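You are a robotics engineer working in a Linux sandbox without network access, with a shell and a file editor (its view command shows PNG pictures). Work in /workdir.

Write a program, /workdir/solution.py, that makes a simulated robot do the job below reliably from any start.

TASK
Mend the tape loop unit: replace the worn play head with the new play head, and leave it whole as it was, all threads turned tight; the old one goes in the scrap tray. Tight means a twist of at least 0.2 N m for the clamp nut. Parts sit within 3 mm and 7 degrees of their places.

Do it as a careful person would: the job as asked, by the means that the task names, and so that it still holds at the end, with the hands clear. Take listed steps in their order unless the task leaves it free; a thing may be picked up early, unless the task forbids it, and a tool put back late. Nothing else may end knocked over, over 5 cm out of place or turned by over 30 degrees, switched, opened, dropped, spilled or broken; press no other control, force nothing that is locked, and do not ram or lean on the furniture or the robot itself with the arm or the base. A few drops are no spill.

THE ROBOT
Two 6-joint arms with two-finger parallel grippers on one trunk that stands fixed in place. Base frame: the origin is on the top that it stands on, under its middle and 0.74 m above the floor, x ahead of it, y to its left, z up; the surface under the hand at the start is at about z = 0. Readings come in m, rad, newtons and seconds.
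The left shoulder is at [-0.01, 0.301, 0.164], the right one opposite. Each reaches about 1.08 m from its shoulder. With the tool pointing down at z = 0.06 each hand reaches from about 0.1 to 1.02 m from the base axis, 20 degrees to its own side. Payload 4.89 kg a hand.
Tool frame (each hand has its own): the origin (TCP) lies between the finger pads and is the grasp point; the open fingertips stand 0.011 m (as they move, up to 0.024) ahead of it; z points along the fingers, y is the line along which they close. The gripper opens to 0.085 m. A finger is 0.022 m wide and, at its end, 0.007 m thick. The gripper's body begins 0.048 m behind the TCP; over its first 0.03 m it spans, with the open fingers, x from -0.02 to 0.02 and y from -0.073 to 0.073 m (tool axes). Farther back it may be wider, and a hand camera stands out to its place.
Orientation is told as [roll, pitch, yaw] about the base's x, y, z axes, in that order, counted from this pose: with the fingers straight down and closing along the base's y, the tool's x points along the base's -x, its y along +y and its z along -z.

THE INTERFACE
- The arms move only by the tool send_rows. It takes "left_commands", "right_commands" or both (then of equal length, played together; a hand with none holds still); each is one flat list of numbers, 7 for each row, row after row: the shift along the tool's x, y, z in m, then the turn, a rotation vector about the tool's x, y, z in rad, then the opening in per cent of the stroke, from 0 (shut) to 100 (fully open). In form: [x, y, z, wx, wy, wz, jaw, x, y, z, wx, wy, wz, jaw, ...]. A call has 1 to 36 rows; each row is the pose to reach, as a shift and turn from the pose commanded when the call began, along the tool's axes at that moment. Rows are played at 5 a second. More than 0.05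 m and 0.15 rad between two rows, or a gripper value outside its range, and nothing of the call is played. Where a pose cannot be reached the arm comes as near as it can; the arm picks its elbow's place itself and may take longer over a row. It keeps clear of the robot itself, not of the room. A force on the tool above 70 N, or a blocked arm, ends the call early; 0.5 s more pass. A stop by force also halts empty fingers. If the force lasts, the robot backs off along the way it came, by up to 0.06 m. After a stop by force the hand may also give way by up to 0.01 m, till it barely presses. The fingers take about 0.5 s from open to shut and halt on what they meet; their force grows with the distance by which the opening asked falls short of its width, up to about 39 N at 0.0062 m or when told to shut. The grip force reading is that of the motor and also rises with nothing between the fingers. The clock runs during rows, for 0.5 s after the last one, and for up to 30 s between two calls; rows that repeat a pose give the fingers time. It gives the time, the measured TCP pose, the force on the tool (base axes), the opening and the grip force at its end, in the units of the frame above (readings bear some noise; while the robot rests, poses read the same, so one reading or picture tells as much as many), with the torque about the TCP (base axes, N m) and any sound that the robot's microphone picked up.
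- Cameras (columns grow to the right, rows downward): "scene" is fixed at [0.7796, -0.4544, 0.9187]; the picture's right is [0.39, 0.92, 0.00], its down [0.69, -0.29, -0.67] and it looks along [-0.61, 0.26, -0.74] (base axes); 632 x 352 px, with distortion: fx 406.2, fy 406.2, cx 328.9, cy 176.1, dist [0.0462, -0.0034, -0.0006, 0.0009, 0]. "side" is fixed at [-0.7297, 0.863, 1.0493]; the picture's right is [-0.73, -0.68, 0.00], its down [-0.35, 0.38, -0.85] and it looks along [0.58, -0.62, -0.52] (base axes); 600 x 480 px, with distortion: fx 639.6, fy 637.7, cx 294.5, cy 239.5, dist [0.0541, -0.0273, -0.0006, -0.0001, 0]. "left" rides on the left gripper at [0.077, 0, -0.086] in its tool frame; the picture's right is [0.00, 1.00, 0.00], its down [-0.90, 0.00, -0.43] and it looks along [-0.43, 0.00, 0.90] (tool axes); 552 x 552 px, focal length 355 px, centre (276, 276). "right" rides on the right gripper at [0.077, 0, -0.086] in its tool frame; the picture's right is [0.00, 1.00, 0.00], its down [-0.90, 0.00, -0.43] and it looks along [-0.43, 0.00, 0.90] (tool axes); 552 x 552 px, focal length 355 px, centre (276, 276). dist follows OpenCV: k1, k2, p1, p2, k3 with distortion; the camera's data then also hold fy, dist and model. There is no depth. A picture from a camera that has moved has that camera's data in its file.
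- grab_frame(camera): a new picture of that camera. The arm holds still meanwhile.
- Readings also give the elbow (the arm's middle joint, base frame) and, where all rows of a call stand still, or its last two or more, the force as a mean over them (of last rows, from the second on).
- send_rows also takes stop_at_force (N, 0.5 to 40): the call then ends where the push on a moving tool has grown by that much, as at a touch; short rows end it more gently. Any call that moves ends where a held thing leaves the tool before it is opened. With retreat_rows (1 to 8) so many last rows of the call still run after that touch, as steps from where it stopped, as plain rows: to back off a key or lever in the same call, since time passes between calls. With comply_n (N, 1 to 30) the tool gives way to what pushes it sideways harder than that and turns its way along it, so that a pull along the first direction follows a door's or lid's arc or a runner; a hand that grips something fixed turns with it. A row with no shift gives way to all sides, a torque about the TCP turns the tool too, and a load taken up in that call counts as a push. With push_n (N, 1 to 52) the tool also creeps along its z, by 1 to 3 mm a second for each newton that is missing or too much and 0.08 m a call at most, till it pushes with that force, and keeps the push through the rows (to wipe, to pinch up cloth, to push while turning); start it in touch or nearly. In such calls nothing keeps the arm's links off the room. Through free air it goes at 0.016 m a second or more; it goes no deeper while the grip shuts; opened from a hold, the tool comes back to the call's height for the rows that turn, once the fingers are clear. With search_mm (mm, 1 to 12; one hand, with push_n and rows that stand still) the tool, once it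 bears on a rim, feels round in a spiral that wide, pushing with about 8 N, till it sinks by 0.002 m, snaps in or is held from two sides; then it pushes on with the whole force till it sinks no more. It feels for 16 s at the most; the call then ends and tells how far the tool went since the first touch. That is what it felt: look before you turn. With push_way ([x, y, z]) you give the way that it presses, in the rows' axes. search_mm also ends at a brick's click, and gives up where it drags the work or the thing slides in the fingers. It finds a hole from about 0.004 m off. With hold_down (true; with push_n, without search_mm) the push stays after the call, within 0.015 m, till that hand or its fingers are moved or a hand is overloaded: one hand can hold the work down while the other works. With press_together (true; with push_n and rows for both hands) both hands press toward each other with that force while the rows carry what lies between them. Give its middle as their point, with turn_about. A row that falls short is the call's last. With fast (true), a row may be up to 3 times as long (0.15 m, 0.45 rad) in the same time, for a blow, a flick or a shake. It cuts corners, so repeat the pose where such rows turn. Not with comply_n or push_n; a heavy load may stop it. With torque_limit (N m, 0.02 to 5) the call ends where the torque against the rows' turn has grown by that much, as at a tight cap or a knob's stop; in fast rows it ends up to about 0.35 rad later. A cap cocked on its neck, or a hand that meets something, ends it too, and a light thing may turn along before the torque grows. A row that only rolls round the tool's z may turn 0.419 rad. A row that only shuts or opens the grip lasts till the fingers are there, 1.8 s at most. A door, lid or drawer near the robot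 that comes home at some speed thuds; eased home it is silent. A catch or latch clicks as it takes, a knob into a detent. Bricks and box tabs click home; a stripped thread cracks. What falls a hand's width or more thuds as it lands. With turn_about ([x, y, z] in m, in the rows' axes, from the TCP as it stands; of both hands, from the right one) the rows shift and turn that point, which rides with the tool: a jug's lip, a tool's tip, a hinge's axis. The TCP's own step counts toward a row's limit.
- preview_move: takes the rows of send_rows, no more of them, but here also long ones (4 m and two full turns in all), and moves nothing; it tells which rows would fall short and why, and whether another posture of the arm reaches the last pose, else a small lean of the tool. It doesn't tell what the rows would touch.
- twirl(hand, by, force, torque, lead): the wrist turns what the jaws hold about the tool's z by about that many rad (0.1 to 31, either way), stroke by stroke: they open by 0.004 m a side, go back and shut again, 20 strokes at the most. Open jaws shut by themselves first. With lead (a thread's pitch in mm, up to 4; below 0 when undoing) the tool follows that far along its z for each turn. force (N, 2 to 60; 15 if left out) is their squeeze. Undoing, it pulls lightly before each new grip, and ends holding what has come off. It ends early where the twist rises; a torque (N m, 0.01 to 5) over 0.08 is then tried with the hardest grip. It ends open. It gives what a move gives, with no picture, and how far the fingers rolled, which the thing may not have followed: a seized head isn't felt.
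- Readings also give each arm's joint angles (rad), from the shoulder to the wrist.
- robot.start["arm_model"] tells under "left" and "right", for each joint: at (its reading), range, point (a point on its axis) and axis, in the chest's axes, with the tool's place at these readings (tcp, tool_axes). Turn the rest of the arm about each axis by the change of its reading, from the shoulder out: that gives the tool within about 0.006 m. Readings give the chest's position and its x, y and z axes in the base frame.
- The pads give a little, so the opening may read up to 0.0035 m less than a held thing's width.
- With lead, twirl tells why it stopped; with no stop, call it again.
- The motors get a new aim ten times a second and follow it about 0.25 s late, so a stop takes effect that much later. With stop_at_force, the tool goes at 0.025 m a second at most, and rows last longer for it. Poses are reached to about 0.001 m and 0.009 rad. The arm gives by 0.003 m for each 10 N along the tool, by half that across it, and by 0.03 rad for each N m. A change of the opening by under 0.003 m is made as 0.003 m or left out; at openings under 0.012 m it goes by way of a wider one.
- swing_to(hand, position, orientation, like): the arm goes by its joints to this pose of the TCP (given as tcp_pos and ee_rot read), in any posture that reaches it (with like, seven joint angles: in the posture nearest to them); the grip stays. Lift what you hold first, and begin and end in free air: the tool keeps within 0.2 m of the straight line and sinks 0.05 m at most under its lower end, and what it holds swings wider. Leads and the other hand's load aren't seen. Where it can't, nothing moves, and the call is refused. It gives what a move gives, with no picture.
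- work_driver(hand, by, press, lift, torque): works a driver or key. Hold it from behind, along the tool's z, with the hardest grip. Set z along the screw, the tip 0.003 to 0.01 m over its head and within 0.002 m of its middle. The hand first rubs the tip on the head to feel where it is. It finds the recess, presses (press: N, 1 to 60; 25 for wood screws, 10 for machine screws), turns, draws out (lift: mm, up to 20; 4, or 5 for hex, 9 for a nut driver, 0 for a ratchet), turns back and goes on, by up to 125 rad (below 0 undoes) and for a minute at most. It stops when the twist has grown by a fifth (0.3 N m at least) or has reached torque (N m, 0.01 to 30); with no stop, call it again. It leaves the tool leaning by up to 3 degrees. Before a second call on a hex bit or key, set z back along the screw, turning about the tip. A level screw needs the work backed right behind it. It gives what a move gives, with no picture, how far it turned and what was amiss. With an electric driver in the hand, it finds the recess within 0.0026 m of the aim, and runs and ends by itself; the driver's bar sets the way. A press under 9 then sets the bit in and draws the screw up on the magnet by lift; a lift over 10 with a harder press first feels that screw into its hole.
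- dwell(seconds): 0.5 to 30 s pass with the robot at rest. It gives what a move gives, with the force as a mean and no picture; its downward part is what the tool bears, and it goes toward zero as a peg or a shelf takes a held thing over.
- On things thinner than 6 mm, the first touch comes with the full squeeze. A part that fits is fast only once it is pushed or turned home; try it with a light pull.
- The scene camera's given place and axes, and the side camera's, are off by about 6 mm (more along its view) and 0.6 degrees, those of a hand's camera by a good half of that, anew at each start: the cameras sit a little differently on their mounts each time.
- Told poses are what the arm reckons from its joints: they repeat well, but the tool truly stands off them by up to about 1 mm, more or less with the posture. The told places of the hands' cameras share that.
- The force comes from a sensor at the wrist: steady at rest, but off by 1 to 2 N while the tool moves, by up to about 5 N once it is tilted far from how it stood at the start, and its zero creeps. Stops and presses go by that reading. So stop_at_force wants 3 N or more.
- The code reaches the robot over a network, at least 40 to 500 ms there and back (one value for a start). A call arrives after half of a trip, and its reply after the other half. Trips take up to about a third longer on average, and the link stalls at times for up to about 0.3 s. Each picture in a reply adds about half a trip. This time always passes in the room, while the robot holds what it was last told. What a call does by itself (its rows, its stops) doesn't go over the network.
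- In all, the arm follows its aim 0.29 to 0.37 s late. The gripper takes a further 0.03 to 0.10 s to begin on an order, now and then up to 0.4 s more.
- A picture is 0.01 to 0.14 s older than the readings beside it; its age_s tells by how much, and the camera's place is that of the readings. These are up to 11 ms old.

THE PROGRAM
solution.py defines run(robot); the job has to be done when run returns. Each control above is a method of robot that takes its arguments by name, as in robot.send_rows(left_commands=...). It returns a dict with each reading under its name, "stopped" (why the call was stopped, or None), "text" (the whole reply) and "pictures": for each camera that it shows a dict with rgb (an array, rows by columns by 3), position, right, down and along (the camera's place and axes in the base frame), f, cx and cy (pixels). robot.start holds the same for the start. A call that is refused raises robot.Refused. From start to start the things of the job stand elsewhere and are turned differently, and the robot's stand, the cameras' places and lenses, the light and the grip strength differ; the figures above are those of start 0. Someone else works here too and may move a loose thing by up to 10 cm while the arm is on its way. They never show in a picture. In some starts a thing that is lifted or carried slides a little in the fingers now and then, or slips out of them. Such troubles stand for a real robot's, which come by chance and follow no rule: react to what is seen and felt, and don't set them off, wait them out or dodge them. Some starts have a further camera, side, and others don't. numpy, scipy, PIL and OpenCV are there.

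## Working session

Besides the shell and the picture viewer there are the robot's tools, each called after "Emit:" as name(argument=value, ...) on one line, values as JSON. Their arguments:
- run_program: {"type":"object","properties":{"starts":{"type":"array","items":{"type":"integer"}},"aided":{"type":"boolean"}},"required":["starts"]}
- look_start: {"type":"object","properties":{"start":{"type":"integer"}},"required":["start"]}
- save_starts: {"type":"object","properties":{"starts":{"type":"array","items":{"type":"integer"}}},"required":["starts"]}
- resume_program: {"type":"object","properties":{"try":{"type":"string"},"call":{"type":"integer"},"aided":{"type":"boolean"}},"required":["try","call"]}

Start 0 reads:
time: 0.0
left_tcp_pos: [0.5602, -0.0318, 0.3382]
left_ee_rot: [0.0, 0.0, 0.0]
left_force: [0.2, 0.1, 0.1]
left_ft_torque: [-0.02, 0.02, 0.0]
left_grip_width: 0.0852
left_grasp_force: 0.0
left_joint angles: [0.534, 0.41, 0.0, 1.093, 1.503, 1.571, 0.534]
left_elbow: [0.2021, 0.328, 0.554]
right_tcp_pos: [0.4587, -0.602, 0.3546]
right_ee_rot: [0.0, 0.002, -0.002]
right_force: [0.0, -0.1, 0.1]
right_ft_torque: [0.01, 0.0, 0.0]
right_grip_width: 0.0852
right_grasp_force: 0.0
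right_joint angles: [-0.738, -0.175, 0.0, 1.71, 1.534, 1.571, -0.738]
right_elbow: [0.0099, -0.365, 0.583]
chest position: [-0.0, -0.0001, 0.164]
chest axes: [[1.0, 0.0, 0.0], [0.0, 1.0, 0.0], [0.0, 0.0, 1.0]]
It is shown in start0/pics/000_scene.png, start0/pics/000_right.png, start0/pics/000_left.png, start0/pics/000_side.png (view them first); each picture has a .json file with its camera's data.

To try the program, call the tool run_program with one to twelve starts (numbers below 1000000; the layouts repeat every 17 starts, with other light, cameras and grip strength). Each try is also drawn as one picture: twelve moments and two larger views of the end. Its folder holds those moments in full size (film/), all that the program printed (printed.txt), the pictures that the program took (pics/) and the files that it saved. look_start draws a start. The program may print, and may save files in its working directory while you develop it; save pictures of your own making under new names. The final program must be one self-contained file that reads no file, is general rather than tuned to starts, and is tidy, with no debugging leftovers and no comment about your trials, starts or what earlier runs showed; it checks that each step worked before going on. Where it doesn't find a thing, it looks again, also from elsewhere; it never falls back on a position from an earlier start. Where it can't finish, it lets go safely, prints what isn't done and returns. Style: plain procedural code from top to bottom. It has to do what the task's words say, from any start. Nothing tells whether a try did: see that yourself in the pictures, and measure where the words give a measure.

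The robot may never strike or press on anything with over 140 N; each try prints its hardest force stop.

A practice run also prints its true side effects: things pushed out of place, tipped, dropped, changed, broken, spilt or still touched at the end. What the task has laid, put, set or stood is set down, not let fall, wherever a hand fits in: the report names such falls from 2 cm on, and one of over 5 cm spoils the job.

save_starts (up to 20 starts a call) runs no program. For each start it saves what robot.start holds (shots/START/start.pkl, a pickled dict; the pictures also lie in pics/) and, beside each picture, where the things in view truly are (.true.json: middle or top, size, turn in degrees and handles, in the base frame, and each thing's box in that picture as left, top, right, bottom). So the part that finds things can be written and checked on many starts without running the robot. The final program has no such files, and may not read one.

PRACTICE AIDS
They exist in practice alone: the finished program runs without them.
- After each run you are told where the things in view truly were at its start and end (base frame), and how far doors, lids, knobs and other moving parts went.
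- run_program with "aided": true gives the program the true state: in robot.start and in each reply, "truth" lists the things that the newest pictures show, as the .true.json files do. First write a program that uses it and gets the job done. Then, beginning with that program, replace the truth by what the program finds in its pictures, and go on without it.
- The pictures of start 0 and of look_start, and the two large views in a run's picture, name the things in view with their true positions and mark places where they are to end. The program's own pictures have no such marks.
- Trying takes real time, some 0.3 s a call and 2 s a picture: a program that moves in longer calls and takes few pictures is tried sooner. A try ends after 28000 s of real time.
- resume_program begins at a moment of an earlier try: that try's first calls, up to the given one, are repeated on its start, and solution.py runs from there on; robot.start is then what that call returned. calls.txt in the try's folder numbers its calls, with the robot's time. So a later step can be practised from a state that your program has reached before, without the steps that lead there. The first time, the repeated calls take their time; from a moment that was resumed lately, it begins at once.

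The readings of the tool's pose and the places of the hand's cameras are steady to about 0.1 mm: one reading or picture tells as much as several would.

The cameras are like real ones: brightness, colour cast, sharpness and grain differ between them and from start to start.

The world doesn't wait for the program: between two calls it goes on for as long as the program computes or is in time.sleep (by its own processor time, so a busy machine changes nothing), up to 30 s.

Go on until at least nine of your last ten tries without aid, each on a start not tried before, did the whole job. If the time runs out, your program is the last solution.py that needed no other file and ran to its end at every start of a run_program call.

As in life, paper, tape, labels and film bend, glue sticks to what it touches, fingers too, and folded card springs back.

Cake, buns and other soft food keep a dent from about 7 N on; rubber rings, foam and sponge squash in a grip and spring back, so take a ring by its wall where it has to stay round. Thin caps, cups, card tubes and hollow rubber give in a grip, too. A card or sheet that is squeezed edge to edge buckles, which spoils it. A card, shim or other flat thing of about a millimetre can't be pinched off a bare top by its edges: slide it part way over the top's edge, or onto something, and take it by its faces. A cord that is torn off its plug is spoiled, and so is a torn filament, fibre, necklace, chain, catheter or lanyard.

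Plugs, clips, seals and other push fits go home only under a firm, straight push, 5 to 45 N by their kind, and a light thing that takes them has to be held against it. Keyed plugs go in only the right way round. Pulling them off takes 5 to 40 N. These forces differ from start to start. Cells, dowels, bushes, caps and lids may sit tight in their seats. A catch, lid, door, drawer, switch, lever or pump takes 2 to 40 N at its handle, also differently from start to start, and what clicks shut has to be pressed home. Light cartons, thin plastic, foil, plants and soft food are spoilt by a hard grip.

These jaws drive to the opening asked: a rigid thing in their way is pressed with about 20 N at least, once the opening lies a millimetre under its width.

```bash
cd /workdir; ls -laR . | head -60; cat start0/pics/*.json; nproc; free -g; python3 --version
```

```text
.:
total 16
drwxr-xr-x  4 agent agent 4096 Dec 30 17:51 .
drwxr-xr-x 22 root  root  4096 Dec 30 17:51 ..
drwxr-xr-x  2 agent agent 4096 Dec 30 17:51 pics
drwxr-xr-x  3 agent agent 4096 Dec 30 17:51 start0

./pics:
total 8
drwxr-xr-x 2 agent agent 4096 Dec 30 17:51 .
drwxr-xr-x 4 agent agent 4096 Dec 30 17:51 ..

./start0:
total 12
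drwxr-xr-x 3 agent agent 4096 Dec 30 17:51 .
drwxr-xr-x 4 agent agent 4096 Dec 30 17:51 ..
drwxr-xr-x 2 agent agent 4096 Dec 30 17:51 pics

./start0/pics:
total 1488
drwxr-xr-x 2 agent agent   4096 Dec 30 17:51 .
drwxr-xr-x 3 agent agent   4096 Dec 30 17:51 ..
-rw-r--r-- 1 agent agent    196 Jan  1  1970 000_left.json
-rw-r--r-- 1 agent agent 323635 Jan  1  1970 000_left.png
-rw-r--r-- 1 agent agent    196 Jan  1  1970 000_right.json
-rw-r--r-- 1 agent agent 389339 Jan  1  1970 000_right.png
-rw-r--r-- 1 agent agent    276 Jan  1  1970 000_scene.json
-rw-r--r-- 1 agent agent 305896 Jan  1  1970 000_scene.png
-rw-r--r-- 1 agent agent    278 Jan  1  1970 000_side.json
-rw-r--r-- 1 agent agent 470856 Jan  1  1970 000_side.png
{"position": [0.4842, -0.0315, 0.4244], "right": [0.0009, 1.0, 0.0012], "down": [0.9025, -0.0014, 0.4307], "along": [0.4307, 0.0007, -0.9025], "f": 355.4, "cx": 276.0, "cy": 276.0, "age_s": 0.122}{"position": [0.3812, -0.6022, 0.4404], "right": [0.0024, 1.0, 0.0014], "down": [0.9026, -0.0029, 0.4305], "along": [0.4305, 0.0002, -0.9026], "f": 355.4, "cx": 276.0, "cy": 276.0, "age_s": 0.115}{"position": [0.7796, -0.4544, 0.9187], "right": [0.3896, 0.921, 0.0], "down": [0.6861, -0.2902, -0.6672], "along": [-0.6144, 0.2599, -0.7449], "f": 406.2, "cx": 328.9, "cy": 176.1, "fy": 406.2, "dist": [0.0462, -0.0034, -0.0006, 0.0009, 0], "model": "radial", "age_s": 0.101}{"position": [-0.7297, 0.863, 1.0493], "right": [-0.7303, -0.6831, 0.0], "down": [-0.3544, 0.3788, -0.8549], "along": [0.584, -0.6244, -0.5187], "f": 639.6, "cx": 294.5, "cy": 239.5, "fy": 637.7, "dist": [0.0541, -0.0273, -0.0006, -0.0001, 0], "model": "radial", "age_s": 0.121}2
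               total        used        free      shared  buff/cache   available
Mem:               3           0           3           0           0           3
Swap:              0           0           0
Python 3.13.15
```

View /workdir/start0/pics/000_scene.png

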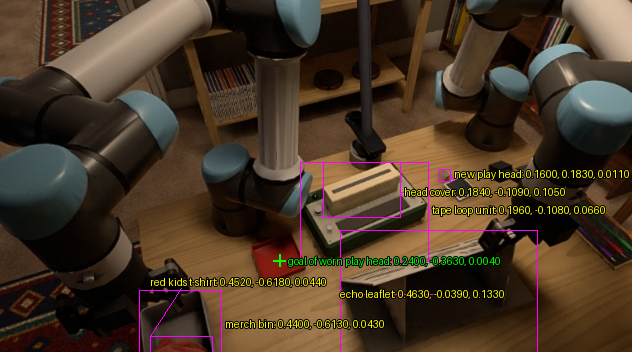

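View /workdir/start0/pics/000_left.png

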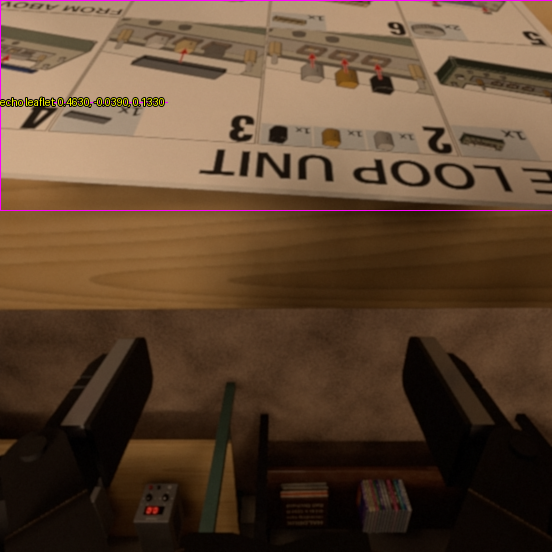

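View /workdir/start0/pics/000_right.png

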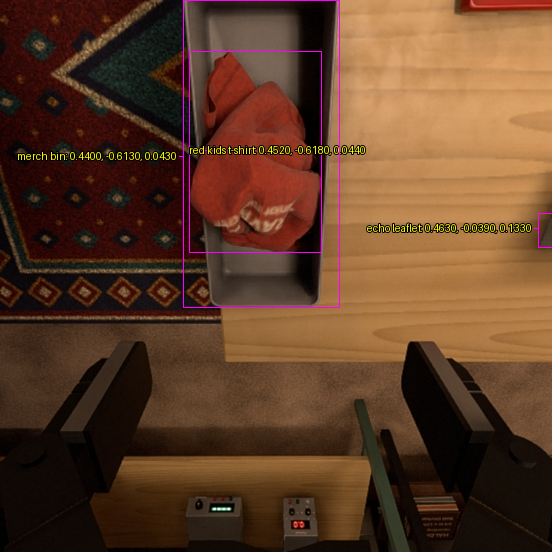

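View /workdir/start0/pics/000_side.png

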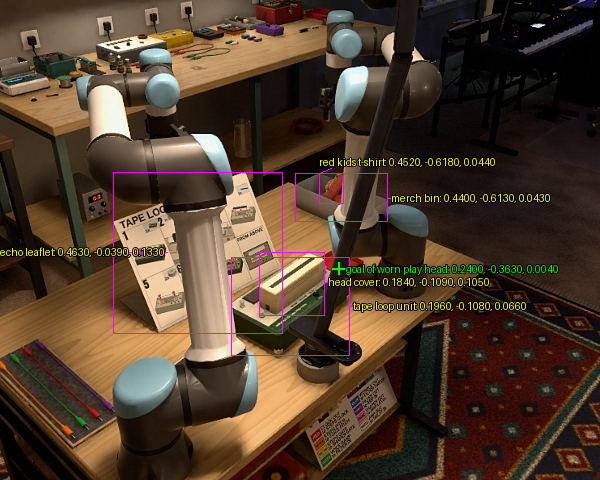

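Emit:
save_starts(starts=[0,1,2,3,4,5,6,7,8,9,10,11,12,13,14,15,16])

```text
shots/0: start.pkl, pics/000_scene.true.json, pics/000_right.true.json, pics/000_left.true.json, pics/000_side.true.json
shots/1: start.pkl, pics/000_scene.true.json, pics/000_right.true.json, pics/000_left.true.json, pics/000_side.true.json
shots/2: start.pkl, pics/000_scene.true.json, pics/000_right.true.json, pics/000_left.true.json, pics/000_side.true.json
shots/3: start.pkl, pics/000_scene.true.json, pics/000_right.true.json, pics/000_left.true.json, pics/000_side.true.json
shots/4: start.pkl, pics/000_scene.true.json, pics/000_right.true.json, pics/000_left.true.json, pics/000_side.true.json
shots/5: start.pkl, pics/000_scene.true.json, pics/000_right.true.json, pics/000_left.true.json, pics/000_side.true.json
shots/6: start.pkl, pics/000_scene.true.json, pics/000_right.true.json, pics/000_left.true.json, pics/000_side.true.json
shots/7: start.pkl, pics/000_scene.true.json, pics/000_right.true.json, pics/000_left.true.json, pics/000_side.true.json
shots/8: start.pkl, pics/000_scene.true.json, pics/000_right.true.json, pics/000_left.true.json, pics/000_side.true.json
shots/9: start.pkl, pics/000_scene.true.json, pics/000_right.true.json, pics/000_left.true.json, pics/000_side.true.json
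shots/10: start.pkl, pics/000_scene.true.json, pics/000_right.true.json, pics/000_left.true.json, pics/000_side.true.json
shots/11: start.pkl, pics/000_scene.true.json, pics/000_right.true.json, pics/000_left.true.json, pics/000_side.true.json
shots/12: start.pkl, pics/000_scene.true.json, pics/000_right.true.json, pics/000_left.true.json, pics/000_side.true.json
shots/13: start.pkl, pics/000_scene.true.json, pics/000_right.true.json, pics/000_left.true.json, pics/000_side.true.json
shots/14: start.pkl, pics/000_scene.true.json, pics/000_right.true.json, pics/000_left.true.json, pics/000_side.true.json
shots/15: start.pkl, pics/000_scene.true.json, pics/000_right.true.json, pics/000_left.true.json, pics/000_side.true.json
shots/16: start.pkl, pics/000_scene.true.json, pics/000_right.true.json, pics/000_left.true.json, pics/000_side.true.json
```

```bash
cd /workdir; ls shots/0 shots/0/pics; for f in shots/0/pics/*.true.json; do echo $f; cat $f; echo; done; python3 -c "
import pickle
d=pickle.load(open('shots/0/start.pkl','rb'))
for k,v in d.items():
    if k=='pictures':
        for c,p in v.items(): print(c,{a:(b if a!='rgb' else b.shape) for a,b in p.items()})
    else: print(k,':',v)
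"
```

```text
shots/0:
pics
start.pkl

shots/0/pics:
000_left.json
000_left.png
000_left.true.json
000_right.json
000_right.png
000_right.true.json
000_scene.json
000_scene.png
000_scene.true.json
000_side.json
000_side.png
000_side.true.json
shots/0/pics/000_left.true.json
{"time_s": 0.0, "things": [{"name": "tape loop unit", "centre": [0.196, -0.108, 0.066], "size": [0.3, 0.18, 0.132], "yaw": -86.0, "tilt": 0, "foot_top_z": [0.0, 0.132]}, {"name": "new play head", "centre": [0.16, 0.183, 0.011], "size": [0.018, 0.022, 0.03], "yaw": -86.0, "tilt": 90, "foot_top_z": [-0.001, 0.023]}, {"name": "head cover", "centre": [0.184, -0.109, 0.105], "size": [0.197, 0.052, 0.065], "yaw": -86.0, "tilt": 0, "foot_top_z": [0.072, 0.137]}, {"name": "echo scrap", "top": [0.24, -0.363, 0.004], "size": [0.104, 0.104], "yaw": -89.0}, {"name": "echo leaflet", "centre": [0.463, -0.039, 0.133], "size": [0.42, 0.193, 0.265], "yaw": -94.0, "tilt": 0, "foot_top_z": [0.0, 0.265], "box": [0, 0, 552, 210]}, {"name": "red kids t-shirt", "centre": [0.452, -0.618, 0.044], "corners": [[0.337, -0.662, 0.014], [0.53, -0.668, 0.008], [0.544, -0.555, 0.013], [0.364, -0.596, 0.01]], "top_z": 0.138, "own_corners": [[0.446, -0.558, 0.01], [0.46, -0.619, 0.006], [0.349, -0.661, 0.005], [0.534, -0.571, 0.005]], "lies_open": 0.16, "neck": [0.422, -0.663, 0.009]}, {"name": "merch bin", "centre": [0.44, -0.613, 0.043], "size": [0.126, 0.3, 0.085], "yaw": -90.0, "tilt": 0, "foot_top_z": [0.0, 0.085]}]}
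shots/0/pics/000_right.true.json
{"time_s": 0.0, "things": [{"name": "tape loop unit", "centre": [0.196, -0.108, 0.066], "size": [0.3, 0.18, 0.132], "yaw": -86.0, "tilt": 0, "foot_top_z": [0.0, 0.132]}, {"name": "new play head", "centre": [0.16, 0.183, 0.011], "size": [0.018, 0.022, 0.03], "yaw": -86.0, "tilt": 90, "foot_top_z": [-0.001, 0.023]}, {"name": "head cover", "centre": [0.184, -0.109, 0.105], "size": [0.197, 0.052, 0.065], "yaw": -86.0, "tilt": 0, "foot_top_z": [0.072, 0.137]}, {"name": "echo scrap", "top": [0.24, -0.363, 0.004], "size": [0.104, 0.104], "yaw": -89.0}, {"name": "echo leaflet", "centre": [0.463, -0.039, 0.133], "size": [0.42, 0.193, 0.265], "yaw": -94.0, "tilt": 0, "foot_top_z": [0.0, 0.265], "box": [538, 213, 552, 247]}, {"name": "red kids t-shirt", "centre": [0.452, -0.618, 0.044], "corners": [[0.337, -0.662, 0.014], [0.53, -0.668, 0.008], [0.544, -0.555, 0.013], [0.364, -0.596, 0.01]], "top_z": 0.138, "own_corners": [[0.446, -0.558, 0.01], [0.46, -0.619, 0.006], [0.349, -0.661, 0.005], [0.534, -0.571, 0.005]], "lies_open": 0.16, "neck": [0.422, -0.663, 0.009], "box": [189, 51, 321, 252]}, {"name": "merch bin", "centre": [0.44, -0.613, 0.043], "size": [0.126, 0.3, 0.085], "yaw": -90.0, "tilt": 0, "foot_top_z": [0.0, 0.085], "box": [183, 0, 339, 307]}]}
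shots/0/pics/000_scene.true.json
{"time_s": 0.0, "things": [{"name": "tape loop unit", "centre": [0.196, -0.108, 0.066], "size": [0.3, 0.18, 0.132], "yaw": -86.0, "tilt": 0, "foot_top_z": [0.0, 0.132], "box": [300, 162, 428, 261]}, {"name": "new play head", "centre": [0.16, 0.183, 0.011], "size": [0.018, 0.022, 0.03], "yaw": -86.0, "tilt": 90, "foot_top_z": [-0.001, 0.023], "box": [438, 169, 450, 181]}, {"name": "head cover", "centre": [0.184, -0.109, 0.105], "size": [0.197, 0.052, 0.065], "yaw": -86.0, "tilt": 0, "foot_top_z": [0.072, 0.137], "box": [323, 162, 400, 217]}, {"name": "echo scrap", "top": [0.24, -0.363, 0.004], "size": [0.104, 0.104], "yaw": -89.0}, {"name": "echo leaflet", "centre": [0.463, -0.039, 0.133], "size": [0.42, 0.193, 0.265], "yaw": -94.0, "tilt": 0, "foot_top_z": [0.0, 0.265], "box": [340, 230, 537, 359]}, {"name": "red kids t-shirt", "centre": [0.452, -0.618, 0.044], "corners": [[0.337, -0.662, 0.014], [0.53, -0.668, 0.008], [0.544, -0.555, 0.013], [0.364, -0.596, 0.01]], "top_z": 0.138, "own_corners": [[0.446, -0.558, 0.01], [0.46, -0.619, 0.006], [0.349, -0.661, 0.005], [0.534, -0.571, 0.005]], "lies_open": 0.16, "neck": [0.422, -0.663, 0.009], "box": [150, 336, 212, 358]}, {"name": "merch bin", "centre": [0.44, -0.613, 0.043], "size": [0.126, 0.3, 0.085], "yaw": -90.0, "tilt": 0, "foot_top_z": [0.0, 0.085], "box": [139, 290, 221, 358]}]}
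shots/0/pics/000_side.true.json
{"time_s": 0.0, "things": [{"name": "tape loop unit", "centre": [0.196, -0.108, 0.066], "size": [0.3, 0.18, 0.132], "yaw": -86.0, "tilt": 0, "foot_top_z": [0.0, 0.132], "box": [231, 257, 349, 355]}, {"name": "new play head", "centre": [0.16, 0.183, 0.011], "size": [0.018, 0.022, 0.03], "yaw": -86.0, "tilt": 90, "foot_top_z": [-0.001, 0.023]}, {"name": "head cover", "centre": [0.184, -0.109, 0.105], "size": [0.197, 0.052, 0.065], "yaw": -86.0, "tilt": 0, "foot_top_z": [0.072, 0.137], "box": [259, 252, 324, 315]}, {"name": "echo scrap", "top": [0.24, -0.363, 0.004], "size": [0.104, 0.104], "yaw": -89.0}, {"name": "echo leaflet", "centre": [0.463, -0.039, 0.133], "size": [0.42, 0.193, 0.265], "yaw": -94.0, "tilt": 0, "foot_top_z": [0.0, 0.265], "box": [113, 172, 282, 333]}, {"name": "red kids t-shirt", "centre": [0.452, -0.618, 0.044], "corners": [[0.337, -0.662, 0.014], [0.53, -0.668, 0.008], [0.544, -0.555, 0.013], [0.364, -0.596, 0.01]], "top_z": 0.138, "own_corners": [[0.446, -0.558, 0.01], [0.46, -0.619, 0.006], [0.349, -0.661, 0.005], [0.534, -0.571, 0.005]], "lies_open": 0.16, "neck": [0.422, -0.663, 0.009], "box": [319, 173, 343, 203]}, {"name": "merch bin", "centre": [0.44, -0.613, 0.043], "size": [0.126, 0.3, 0.085], "yaw": -90.0, "tilt": 0, "foot_top_z": [0.0, 0.085], "box": [295, 173, 387, 221]}]}
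stopped : None
text : time: 0.0
left_tcp_pos: [0.5602, -0.0318, 0.3382]
left_ee_rot: [0.0, 0.0, 0.0]
left_force: [0.2, 0.1, 0.1]
left_ft_torque: [-0.02, 0.02, 0.0]
left_grip_width: 0.0852
left_grasp_force: 0.0
left_joint angles: [0.534, 0.41, 0.0, 1.093, 1.503, 1.571, 0.534]
left_elbow: [0.2021, 0.328, 0.554]
right_tcp_pos: [0.4587, -0.602, 0.3546]
right_ee_rot: [0.0, 0.002, -0.002]
right_force: [0.0, -0.1, 0.1]
right_ft_torque: [0.01, 0.0, 0.0]
right_grip_width: 0.0852
right_grasp_force: 0.0
right_joint angles: [-0.738, -0.175, 0.0, 1.71, 1.534, 1.571, -0.738]
right_elbow: [0.0099, -0.365, 0.583]
chest position: [-0.0, -0.0001, 0.164]
chest axes: [[1.0, 0.0, 0.0], [0.0, 1.0, 0.0], [0.0, 0.0, 1.0]]
time : 0.0
left_tcp_pos : [0.5602, -0.0318, 0.3382]
left_ee_rot : [0.0, 0.0, 0.0]
left_force : [0.2, 0.1, 0.1]
left_ft_torque : [-0.02, 0.02, 0.0]
left_grip_width : 0.0852
left_grasp_force : 0.0
left_joint angles : [0.534, 0.41, 0.0, 1.093, 1.503, 1.571, 0.534]
left_elbow : [0.2021, 0.328, 0.554]
right_tcp_pos : [0.4587, -0.602, 0.3546]
right_ee_rot : [0.0, 0.002, -0.002]
right_force : [0.0, -0.1, 0.1]
right_ft_torque : [0.01, 0.0, 0.0]
right_grip_width : 0.0852
right_grasp_force : 0.0
right_joint angles : [-0.738, -0.175, 0.0, 1.71, 1.534, 1.571, -0.738]
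right_elbow : [0.0099, -0.365, 0.583]
chest position : [-0.0, -0.0001, 0.164]
chest axes : [[1.0, 0.0, 0.0], [0.0, 1.0, 0.0], [0.0, 0.0, 1.0]]
scene {'position': array([ 0.7796, -0.4544,  0.9187]), 'right': array([0.3896, 0.921 , 0.    ]), 'down': array([ 0.6861, -0.2902, -0.6672]), 'along': array([-0.6144,  0.2599, -0.7449]), 'f': 406.2, 'cx': 328.9, 'cy': 176.1, 'fy': 406.2, 'dist': array([ 0.0462, -0.0034, -0.0006,  0.0009,  0.    ]), 'model': 'radial', 'age_s': 0.101, 'rgb': (352, 632, 3)}
right {'position': array([ 0.3812, -0.6022,  0.4404]), 'right': array([0.0024, 1.    , 0.0014]), 'down': array([ 0.9026, -0.0029,  0.4305]), 'along': array([ 4.305e-01,  2.000e-04, -9.026e-01]), 'f': 355.4, 'cx': 276.0, 'cy': 276.0, 'age_s': 0.115, 'rgb': (552, 552, 3)}
left {'position': array([ 0.4842, -0.0315,  0.4244]), 'right': array([9.0e-04, 1.0e+00, 1.2e-03]), 'down': array([ 0.9025, -0.0014,  0.4307]), 'along': array([ 4.307e-01,  7.000e-04, -9.025e-01]), 'f': 355.4, 'cx': 276.0, 'cy': 276.0, 'age_s': 0.122, 'rgb': (552, 552, 3)}
side {'position': array([-0.7297,  0.863 ,  1.0493]), 'right': array([-0.7303, -0.6831,  0.    ]), 'down': array([-0.3544,  0.3788, -0.8549]), 'along': array([ 0.584 , -0.6244, -0.5187]), 'f': 639.6, 'cx': 294.5, 'cy': 239.5, 'fy': 637.7, 'dist': array([ 0.0541, -0.0273, -0.0006, -0.0001,  0.    ]), 'model': 'radial', 'age_s': 0.121, 'rgb': (480, 600, 3)}
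arm_model : {'left': {'at': [0.53407, 0.4105, 0.00017, 1.09223, 1.50203, 1.5708, 0.53407], 'range': [[-2.96706, 2.96706], [-1.65806, 1.95477], [0.0, 0.0], [0.03491, 2.86234], [-1.15192, 4.76475], [-2.96706, 2.96706], [-3.05433, 3.05433]], 'point': [[0.06, 0.42, 0.0], [-0.0102, 0.3012, 0.0], [-0.0102, 0.3012, 0.0], [0.2025, 0.3276, 0.3897], [0.5391, 0.1286, 0.4163], [0.4744, 0.0192, 0.4163], [0.5604, -0.0316, 0.3162]], 'axis': [[0.0, 0.0, -1.0], [0.509, 0.8608, 0.0], [0.0, 0.0, 0.0], [0.509, 0.8608, 0.0], [-0.509, -0.8608, 0.0], [0.8608, -0.509, -0.0009], [0.0008, -0.0004, 1.0]], 'slides': [False, False, False, False, False, False, False], 'tcp': [0.5603, -0.0316, 0.1742], 'tool_axes': [[-1.0, -0.0001, 0.0008], [-0.0001, 1.0, 0.0004], [-0.0008, 0.0004, -1.0]]}, 'right': {'at': [-0.73897, -0.17523, 0.0, 1.7099, 1.53362, 1.57097, -0.73758], 'range': [[-2.96706, 2.96706], [-1.65806, 1.95477], [0.0, 0.0], [0.03491, 2.86234], [-1.15192, 4.76475], [-2.96706, 2.96706], [-3.05433, 3.05433]], 'point': [[0.06, -0.42, 0.0], [0.1529, -0.318, 0.0], [0.1529, -0.318, 0.0], [0.01, -0.3649, 0.4185], [0.2995, -0.6288, 0.4327], [0.3851, -0.5349, 0.4327], [0.4589, -0.6022, 0.3326]], 'axis': [[0.0, 0.0, 1.0], [0.6735, 0.7391, 0.0], [0.0, 0.0, 0.0], [0.6735, 0.7391, 0.0], [-0.6735, -0.7391, 0.0], [-0.7391, 0.6735, 0.001], [-0.0009, 0.0006, -1.0]], 'slides': [False, False, False, False, False, False, False], 'tcp': [0.4588, -0.6021, 0.1905], 'tool_axes': [[-1.0, 0.0014, 0.0009], [0.0014, 1.0, 0.0006], [-0.0009, 0.0006, -1.0]]}}
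```

```bash
cd /workdir; python3 -c "
import json,pickle,glob
for s in range(17):
    d=pickle.load(open(f'shots/{s}/start.pkl','rb'))
    print('---',s,list(d['pictures']),d['left_tcp_pos'],d['right_tcp_pos'],d['chest position'], d['arm_model']['left']['point'][0], d['arm_model']['right']['point'][0], d['pictures']['scene']['position'],d['pictures']['scene']['rgb'].shape,d['pictures']['left']['f'],d['pictures']['left']['rgb'].shape)
    t=json.load(open(f'shots/{s}/pics/000_scene.true.json'))
    for th in t['things']:
        print('   ',th['name'],th.get('centre',th.get('top')),th.get('size'),th.get('yaw'),th.get('tilt'))
"
python3 -c "
from PIL import Image
ims=[Image.open(f'/workdir/shots/{s}/pics/000_scene.png').convert('RGB') for s in range(17)]
for k in range(3):
    W=Image.new('RGB',(1280,3*400))
    for i,im in enumerate(ims[k*6:k*6+6]): W.paste(im,((i%2)*640,(i//2)*400))
    W.save(f'/tmp/m{k}.png')
"
```

```text
--- 0 ['scene', 'right', 'left', 'side'] [0.5602, -0.0318, 0.3382] [0.4587, -0.602, 0.3546] [-0.0, -0.0001, 0.164] [0.06, 0.42, 0.0] [0.06, -0.42, 0.0] [ 0.7796 -0.4544  0.9187] (352, 632, 3) 355.4 (552, 552, 3)
    tape loop unit [0.196, -0.108, 0.066] [0.3, 0.18, 0.132] -86.0 0
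    new play head [0.16, 0.183, 0.011] [0.018, 0.022, 0.03] -86.0 90
    head cover [0.184, -0.109, 0.105] [0.197, 0.052, 0.065] -86.0 0
    echo scrap [0.24, -0.363, 0.004] [0.104, 0.104] -89.0 None
    echo leaflet [0.463, -0.039, 0.133] [0.42, 0.193, 0.265] -94.0 0
    red kids t-shirt [0.452, -0.618, 0.044] None None None
    merch bin [0.44, -0.613, 0.043] [0.126, 0.3, 0.085] -90.0 0
--- 1 ['scene', 'right', 'left', 'side'] [0.4381, 0.4835, 0.4101] [0.5605, -0.03, 0.3439] [-0.0001, 0.0, 0.164] [0.06, 0.42, 0.0] [0.06, -0.42, 0.0] [0.825  0.4915 0.8102] (352, 632, 3) 355.4 (552, 552, 3)
    tape loop unit [0.216, 0.124, 0.066] [0.3, 0.18, 0.132] -90.0 0
    new play head [0.219, 0.33, 0.009] [0.018, 0.022, 0.03] 7.0 90
    head cover [0.204, 0.124, 0.105] [0.197, 0.052, 0.065] -90.0 0
    echo scrap [0.205, -0.172, 0.004] [0.104, 0.104] -63.0 None
    echo leaflet [0.469, 0.101, 0.133] [0.42, 0.193, 0.265] -80.0 0
    purple mini lead [0.395, 0.607, 0.011] None None None
    purple mini plug [0.549, 0.607, 0.014] [0.011, 0.011, 0.041] -90.0 90
    red mini lead [0.395, 0.639, 0.011] None None None
    red mini plug [0.549, 0.639, 0.014] [0.011, 0.011, 0.041] -90.0 90
    left lead board [0.395, 0.655, 0.004] [0.122, 0.37, 0.008] -90.0 0
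    green mini lead [0.395, 0.671, 0.011] None None None
--- 2 ['scene', 'right', 'left', 'side'] [0.4739, 0.5353, 0.4203] [0.4711, -0.0568, 0.4191] [-0.0001, 0.0, 0.164] [0.06, 0.42, 0.0] [0.06, -0.42, 0.0] [0.8707 0.3902 0.8854] (352, 632, 3) 355.4 (552, 552, 3)
    tape loop unit [0.177, 0.099, 0.066] [0.3, 0.18, 0.132] -92.0 0
    new play head [0.196, 0.325, 0.027] [0.018, 0.022, 0.03] -113.0 0
    head cover [0.165, 0.099, 0.105] [0.197, 0.052, 0.065] -92.0 0
    echo scrap [0.158, -0.247, 0.004] [0.104, 0.104] -104.0 None
    echo leaflet [0.44, -0.031, 0.133] [0.42, 0.193, 0.265] -77.0 0
    purple mini plug [0.499, 0.557, 0.014] [0.011, 0.011, 0.041] -90.0 90
    red mini plug [0.499, 0.589, 0.014] [0.011, 0.011, 0.041] -90.0 90
    green mini plug [0.499, 0.621, 0.014] [0.011, 0.011, 0.041] -90.0 90
    orange mini plug [0.499, 0.653, 0.014] [0.011, 0.011, 0.041] -90.0 90
    purple mini lead [0.345, 0.557, 0.011] None None None
    red mini lead [0.345, 0.589, 0.011] None None None
    green mini lead [0.345, 0.621, 0.011] None None None
    left lead board [0.345, 0.605, 0.004] [0.122, 0.37, 0.008] -90.0 0
    orange mini lead [0.345, 0.653, 0.011] None None None
--- 3 ['scene', 'right', 'left', 'side'] [0.4878, 0.2777, 0.4212] [0.4577, -0.1271, 0.4081] [-0.0001, 0.0001, 0.164] [0.06, 0.42, 0.0] [0.06, -0.42, 0.0] [0.8227 0.1452 0.8331] (352, 632, 3) 355.4 (552, 552, 3)
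    tape loop unit [0.157, 0.052, 0.066] [0.3, 0.18, 0.132] -88.0 0
    new play head [0.236, 0.359, 0.009] [0.018, 0.022, 0.03] 158.0 90
    head cover [0.145, 0.052, 0.105] [0.197, 0.052, 0.065] -88.0 0
    echo scrap [0.217, -0.296, 0.004] [0.104, 0.104] -84.0 None
    echo leaflet [0.466, -0.059, 0.133] [0.42, 0.193, 0.265] -84.0 0
--- 4 ['scene', 'right', 'left', 'side'] [0.4344, 0.5353, 0.3179] [0.5607, -0.0121, 0.3432] [0.0, -0.0, 0.1638] [0.06, 0.42, 0.0] [0.06, -0.42, 0.0] [-0.0739 -0.3045  0.9535] (352, 632, 3) 355.4 (552, 552, 3)
    tape loop unit [0.218, 0.125, 0.066] [0.3, 0.18, 0.132] -86.0 0
    new play head [0.273, 0.374, 0.015] [0.018, 0.022, 0.03] -28.0 0
    head cover [0.206, 0.124, 0.105] [0.197, 0.052, 0.065] -86.0 0
    echo scrap [0.242, -0.211, 0.004] [0.104, 0.104] -59.0 None
    echo leaflet [0.492, 0.104, 0.133] [0.42, 0.193, 0.265] -96.0 0
    purple mini lead [0.395, 0.607, 0.011] None None None
    red mini lead [0.395, 0.639, 0.011] None None None
    purple mini plug [0.549, 0.607, 0.014] [0.011, 0.011, 0.041] -90.0 90
    left lead board [0.395, 0.655, 0.004] [0.122, 0.37, 0.008] -90.0 0
    green mini lead [0.395, 0.671, 0.011] None None None
    red mini plug [0.549, 0.639, 0.014] [0.011, 0.011, 0.041] -90.0 90
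    green mini plug [0.549, 0.671, 0.014] [0.011, 0.011, 0.041] -90.0 90
    orange mini lead [0.395, 0.703, 0.011] None None None
    orange mini plug [0.549, 0.703, 0.014] [0.011, 0.011, 0.041] -90.0 90
    orange mini plug [0.242, 0.703, 0.014] [0.011, 0.011, 0.041] 90.0 90
    spare head pad [0.225, 0.393, 0.006] [0.07, 0.07, 0.012] -93.0 0
--- 5 ['scene', 'right', 'left', 'side'] [0.5004, 0.2536, 0.393] [0.5954, -0.2943, 0.3139] [-0.0, -0.0, 0.1641] [0.06, 0.42, 0.0] [0.06, -0.42, 0.0] [ 0.7884 -0.1173  0.932 ] (352, 632, 3) 355.4 (552, 552, 3)
    tape loop unit [0.215, 0.029, 0.066] [0.3, 0.18, 0.132] -108.0 0
    new play head [0.279, 0.333, 0.015] [0.018, 0.022, 0.03] -112.0 0
    head cover [0.203, 0.033, 0.105] [0.197, 0.052, 0.065] -108.0 0
    echo scrap [0.247, -0.288, 0.004] [0.104, 0.104] -69.0 None
    red kids t-shirt [0.452, -0.518, 0.044] None None None
    echo leaflet [0.495, -0.013, 0.133] [0.42, 0.193, 0.265] -98.0 0
    merch bin [0.44, -0.513, 0.043] [0.126, 0.3, 0.085] -90.0 0
--- 6 ['scene', 'right', 'left', 'side'] [0.4769, 0.2964, 0.4216] [0.5523, -0.0979, 0.3371] [0.0001, 0.0, 0.1641] [0.06, 0.42, 0.0] [0.06, -0.42, 0.0] [1.0543 0.3613 1.0341] (352, 632, 3) 355.4 (552, 552, 3)
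    tape loop unit [0.227, 0.074, 0.066] [0.3, 0.18, 0.132] -100.0 0
    new play head [0.248, 0.341, 0.015] [0.018, 0.022, 0.03] -122.0 0
    head cover [0.215, 0.076, 0.105] [0.197, 0.052, 0.065] -100.0 0
    echo scrap [0.256, -0.192, 0.004] [0.104, 0.104] -77.0 None
    echo leaflet [0.518, 0.11, 0.133] [0.42, 0.193, 0.265] -80.0 0
    red kids t-shirt [0.452, -0.418, 0.044] None None None
--- 7 ['scene', 'right', 'left', 'side'] [0.444, 0.3421, 0.4211] [0.5614, -0.0043, 0.3542] [0.0001, -0.0, 0.1642] [0.06, 0.42, 0.0] [0.06, -0.42, 0.0] [ 0.6873 -0.4371  0.7113] (352, 632, 3) 355.4 (552, 552, 3)
    tape loop unit [0.172, 0.089, 0.066] [0.3, 0.18, 0.132] -83.0 0
    new play head [0.273, 0.403, 0.009] [0.018, 0.022, 0.03] 65.0 90
    head cover [0.16, 0.088, 0.105] [0.197, 0.052, 0.065] -83.0 0
    echo scrap [0.233, -0.19, 0.004] [0.104, 0.104] -75.0 None
    echo leaflet [0.464, 0.057, 0.133] [0.42, 0.193, 0.265] -80.0 0
--- 8 ['scene', 'right', 'left', 'side'] [0.4856, 0.354, 0.3184] [0.561, -0.0167, 0.3466] [0.0001, 0.0001, 0.164] [0.06, 0.42, 0.0] [0.06, -0.42, 0.0] [0.0987 0.2633 1.0603] (352, 632, 3) 355.4 (552, 552, 3)
    tape loop unit [0.164, 0.074, 0.066] [0.3, 0.18, 0.132] -92.0 0
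    new play head [0.212, 0.44, 0.015] [0.018, 0.022, 0.03] -89.0 0
    head cover [0.152, 0.075, 0.105] [0.197, 0.052, 0.065] -92.0 0
    echo scrap [0.242, -0.183, 0.004] [0.104, 0.104] -97.0 None
    echo leaflet [0.469, 0.064, 0.133] [0.42, 0.193, 0.265] -74.0 0
    purple mini plug [0.549, 0.607, 0.014] [0.011, 0.011, 0.041] -90.0 90
    spare head pad [0.23, 0.39, 0.006] [0.07, 0.07, 0.012] -90.0 0
    purple mini lead [0.395, 0.607, 0.011] None None None
    red mini plug [0.549, 0.639, 0.014] [0.011, 0.011, 0.041] -90.0 90
    red mini lead [0.395, 0.639, 0.011] None None None
    green mini plug [0.549, 0.671, 0.014] [0.011, 0.011, 0.041] -90.0 90
    left lead board [0.395, 0.655, 0.004] [0.122, 0.37, 0.008] -90.0 0
--- 9 ['scene', 'right', 'left', 'side'] [0.5442, 0.1376, 0.3243] [0.5944, -0.4046, 0.3879] [-0.0001, 0.0001, 0.164] [0.06, 0.42, 0.0] [0.06, -0.42, 0.0] [ 0.7899 -0.2826  0.9783] (352, 632, 3) 355.4 (552, 552, 3)
    tape loop unit [0.216, 0.002, 0.066] [0.3, 0.18, 0.132] -82.0 0
    new play head [0.237, 0.281, 0.027] [0.018, 0.022, 0.03] -38.0 0
    head cover [0.204, 0.0, 0.105] [0.197, 0.052, 0.065] -82.0 0
    echo scrap [0.22, -0.356, 0.004] [0.104, 0.104] -82.0 None
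    echo leaflet [0.483, -0.115, 0.133] [0.42, 0.193, 0.265] -82.0 0
    red kids t-shirt [0.452, -0.568, 0.044] None None None
    merch bin [0.44, -0.563, 0.043] [0.126, 0.3, 0.085] -90.0 0
    purple mini plug [0.549, 0.457, 0.014] [0.011, 0.011, 0.041] -90.0 90
--- 10 ['scene', 'right', 'left', 'side'] [0.4877, 0.3385, 0.3147] [0.4658, -0.0895, 0.3993] [-0.0, 0.0, 0.164] [0.06, 0.42, 0.0] [0.06, -0.42, 0.0] [-0.5266 -0.5904  1.4877] (352, 632, 3) 355.4 (552, 552, 3)
    tape loop unit [0.206, 0.087, 0.066] [0.3, 0.18, 0.132] -107.0 0
    new play head [0.287, 0.427, 0.009] [0.018, 0.022, 0.03] 105.0 90
    head cover [0.194, 0.091, 0.105] [0.197, 0.052, 0.065] -107.0 0
    echo scrap [0.263, -0.215, 0.004] [0.104, 0.104] -72.0 None
    echo leaflet [0.506, 0.054, 0.133] [0.42, 0.193, 0.265] -92.0 0
    purple mini plug [0.549, 0.607, 0.014] [0.011, 0.011, 0.041] -90.0 90
    spare head pad [0.22, 0.403, 0.006] [0.07, 0.07, 0.012] -86.0 0
    purple mini lead [0.395, 0.607, 0.011] None None None
    red mini plug [0.549, 0.639, 0.014] [0.011, 0.011, 0.041] -90.0 90
    red mini lead [0.395, 0.639, 0.011] None None None
--- 11 ['scene', 'right', 'left', 'side'] [0.5195, 0.2123, 0.3493] [0.5297, -0.1848, 0.3251] [0.0002, -0.0, 0.1639] [0.06, 0.42, 0.0] [0.06, -0.42, 0.0] [ 0.9848 -0.1187  0.6542] (352, 632, 3) 355.4 (552, 552, 3)
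    tape loop unit [0.198, 0.034, 0.066] [0.3, 0.18, 0.132] -89.0 0
    new play head [0.29, 0.335, 0.011] [0.018, 0.022, 0.03] 82.0 90
    head cover [0.186, 0.033, 0.105] [0.197, 0.052, 0.065] -89.0 0
    echo scrap [0.243, -0.311, 0.004] [0.104, 0.104] -115.0 None
    echo leaflet [0.493, -0.051, 0.133] [0.42, 0.193, 0.265] -107.0 0
    red kids t-shirt [0.452, -0.518, 0.044] None None None
    scrap tray [0.243, -0.311, 0.011] [0.11, 0.11, 0.022] -115.0 0
    purple mini plug [0.549, 0.507, 0.014] [0.011, 0.011, 0.041] -90.0 90
--- 12 ['scene', 'right', 'left', 'side'] [0.4819, 0.4146, 0.4045] [0.4737, -0.0324, 0.3974] [0.0, 0.0001, 0.164] [0.06, 0.42, 0.0] [0.06, -0.42, 0.0] [0.7953 0.3626 0.8467] (352, 632, 3) 355.4 (552, 552, 3)
    tape loop unit [0.225, 0.099, 0.066] [0.3, 0.18, 0.132] -94.0 0
    new play head [0.216, 0.437, 0.027] [0.018, 0.022, 0.03] 150.0 0
    head cover [0.213, 0.1, 0.105] [0.197, 0.052, 0.065] -94.0 0
    echo scrap [0.227, -0.185, 0.004] [0.104, 0.104] -89.0 None
    echo leaflet [0.517, 0.029, 0.133] [0.42, 0.193, 0.265] -98.0 0
    purple mini plug [0.549, 0.607, 0.014] [0.011, 0.011, 0.041] -90.0 90
    purple mini lead [0.395, 0.607, 0.011] None None None
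--- 13 ['scene', 'right', 'left', 'side'] [0.5972, 0.4553, 0.3326] [0.4709, -0.0556, 0.4188] [-0.0001, -0.0001, 0.1638] [0.06, 0.42, 0.0] [0.06, -0.42, 0.0] [-0.1019 -0.0091  0.8333] (352, 632, 3) 355.4 (552, 552, 3)
    tape loop unit [0.161, 0.075, 0.066] [0.3, 0.18, 0.132] -85.0 0
    new play head [0.2, 0.312, 0.027] [0.018, 0.022, 0.03] -49.0 0
    head cover [0.149, 0.074, 0.105] [0.197, 0.052, 0.065] -85.0 0
    echo scrap [0.235, -0.214, 0.004] [0.104, 0.104] -69.0 None
    purple mini plug [0.549, 0.557, 0.014] [0.011, 0.011, 0.041] -90.0 90
    red mini plug [0.549, 0.589, 0.014] [0.011, 0.011, 0.041] -90.0 90
    green mini plug [0.549, 0.621, 0.014] [0.011, 0.011, 0.041] -90.0 90
    orange mini plug [0.549, 0.653, 0.014] [0.011, 0.011, 0.041] -90.0 90
    echo leaflet [0.464, 0.12, 0.133] [0.42, 0.193, 0.265] -99.0 0
    purple mini lead [0.395, 0.557, 0.011] None None None
    red mini lead [0.395, 0.589, 0.011] None None None
    left lead board [0.395, 0.605, 0.004] [0.122, 0.37, 0.008] -90.0 0
    green mini lead [0.395, 0.621, 0.011] None None None
    orange mini lead [0.395, 0.653, 0.011] None None None
--- 14 ['scene', 'right', 'left', 'side'] [0.6168, 0.4668, 0.3437] [0.5607, -0.0237, 0.3427] [0.0001, 0.0, 0.164] [0.06, 0.42, 0.0] [0.06, -0.42, 0.0] [-0.1021  0.0128  0.8302] (352, 632, 3) 355.4 (552, 552, 3)
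    tape loop unit [0.184, 0.076, 0.066] [0.3, 0.18, 0.132] -103.0 0
    new play head [0.244, 0.344, 0.015] [0.018, 0.022, 0.03] -164.0 0
    head cover [0.172, 0.079, 0.105] [0.197, 0.052, 0.065] -103.0 0
    echo scrap [0.236, -0.191, 0.004] [0.104, 0.104] -123.0 None
    echo leaflet [0.495, 0.074, 0.133] [0.42, 0.193, 0.265] -96.0 0
    purple mini plug [0.549, 0.607, 0.014] [0.011, 0.011, 0.041] -90.0 90
    red mini plug [0.549, 0.639, 0.014] [0.011, 0.011, 0.041] -90.0 90
    green mini plug [0.549, 0.671, 0.014] [0.011, 0.011, 0.041] -90.0 90
    orange mini plug [0.549, 0.703, 0.014] [0.011, 0.011, 0.041] -90.0 90
    purple mini lead [0.395, 0.607, 0.011] None None None
    red mini lead [0.395, 0.639, 0.011] None None None
    left lead board [0.395, 0.655, 0.004] [0.122, 0.37, 0.008] -90.0 0
    green mini lead [0.395, 0.671, 0.011] None None None
--- 15 ['scene', 'right', 'left', 'side'] [0.4554, 0.5028, 0.3139] [0.3882, 0.0013, 0.3682] [0.0, -0.0001, 0.164] [0.06, 0.42, 0.0] [0.06, -0.42, 0.0] [0.856  0.1945 0.8296] (352, 632, 3) 355.4 (552, 552, 3)
    tape loop unit [0.225, 0.116, 0.066] [0.3, 0.18, 0.132] -79.0 0
    new play head [0.261, 0.415, 0.009] [0.018, 0.022, 0.03] 97.0 90
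    head cover [0.213, 0.113, 0.105] [0.197, 0.052, 0.065] -79.0 0
    echo scrap [0.264, -0.169, 0.004] [0.104, 0.104] -92.0 None
    echo leaflet [0.506, 0.101, 0.133] [0.42, 0.193, 0.265] -90.0 0
    purple mini lead [0.395, 0.607, 0.011] None None None
    purple mini plug [0.549, 0.607, 0.014] [0.011, 0.011, 0.041] -90.0 90
    red mini lead [0.395, 0.639, 0.011] None None None
    red mini plug [0.549, 0.639, 0.014] [0.011, 0.011, 0.041] -90.0 90
    left lead board [0.395, 0.655, 0.004] [0.122, 0.37, 0.008] -90.0 0
    green mini lead [0.395, 0.671, 0.011] None None None
    green mini plug [0.549, 0.671, 0.014] [0.011, 0.011, 0.041] -90.0 90
    orange mini lead [0.395, 0.703, 0.011] None None None
    orange mini plug [0.549, 0.703, 0.014] [0.011, 0.011, 0.041] -90.0 90
    purple mini plug [0.242, 0.607, 0.014] [0.011, 0.011, 0.041] 90.0 90
    red mini plug [0.242, 0.639, 0.014] [0.011, 0.011, 0.041] 90.0 90
--- 16 ['scene', 'right', 'left', 'side'] [0.5182, 0.2143, 0.386] [0.5135, -0.2264, 0.3886] [-0.0, -0.0002, 0.1641] [0.06, 0.42, 0.0] [0.06, -0.42, 0.0] [0.2229 0.7138 0.6782] (352, 632, 3) 355.4 (552, 552, 3)
    tape loop unit [0.214, 0.049, 0.066] [0.3, 0.18, 0.132] -90.0 0
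    new play head [0.283, 0.32, 0.009] [0.018, 0.022, 0.03] 80.0 90
    head cover [0.202, 0.048, 0.105] [0.197, 0.052, 0.065] -90.0 0
    echo scrap [0.225, -0.268, 0.004] [0.104, 0.104] -110.0 None
    echo leaflet [0.488, 0.035, 0.133] [0.42, 0.193, 0.265] -107.0 0
```

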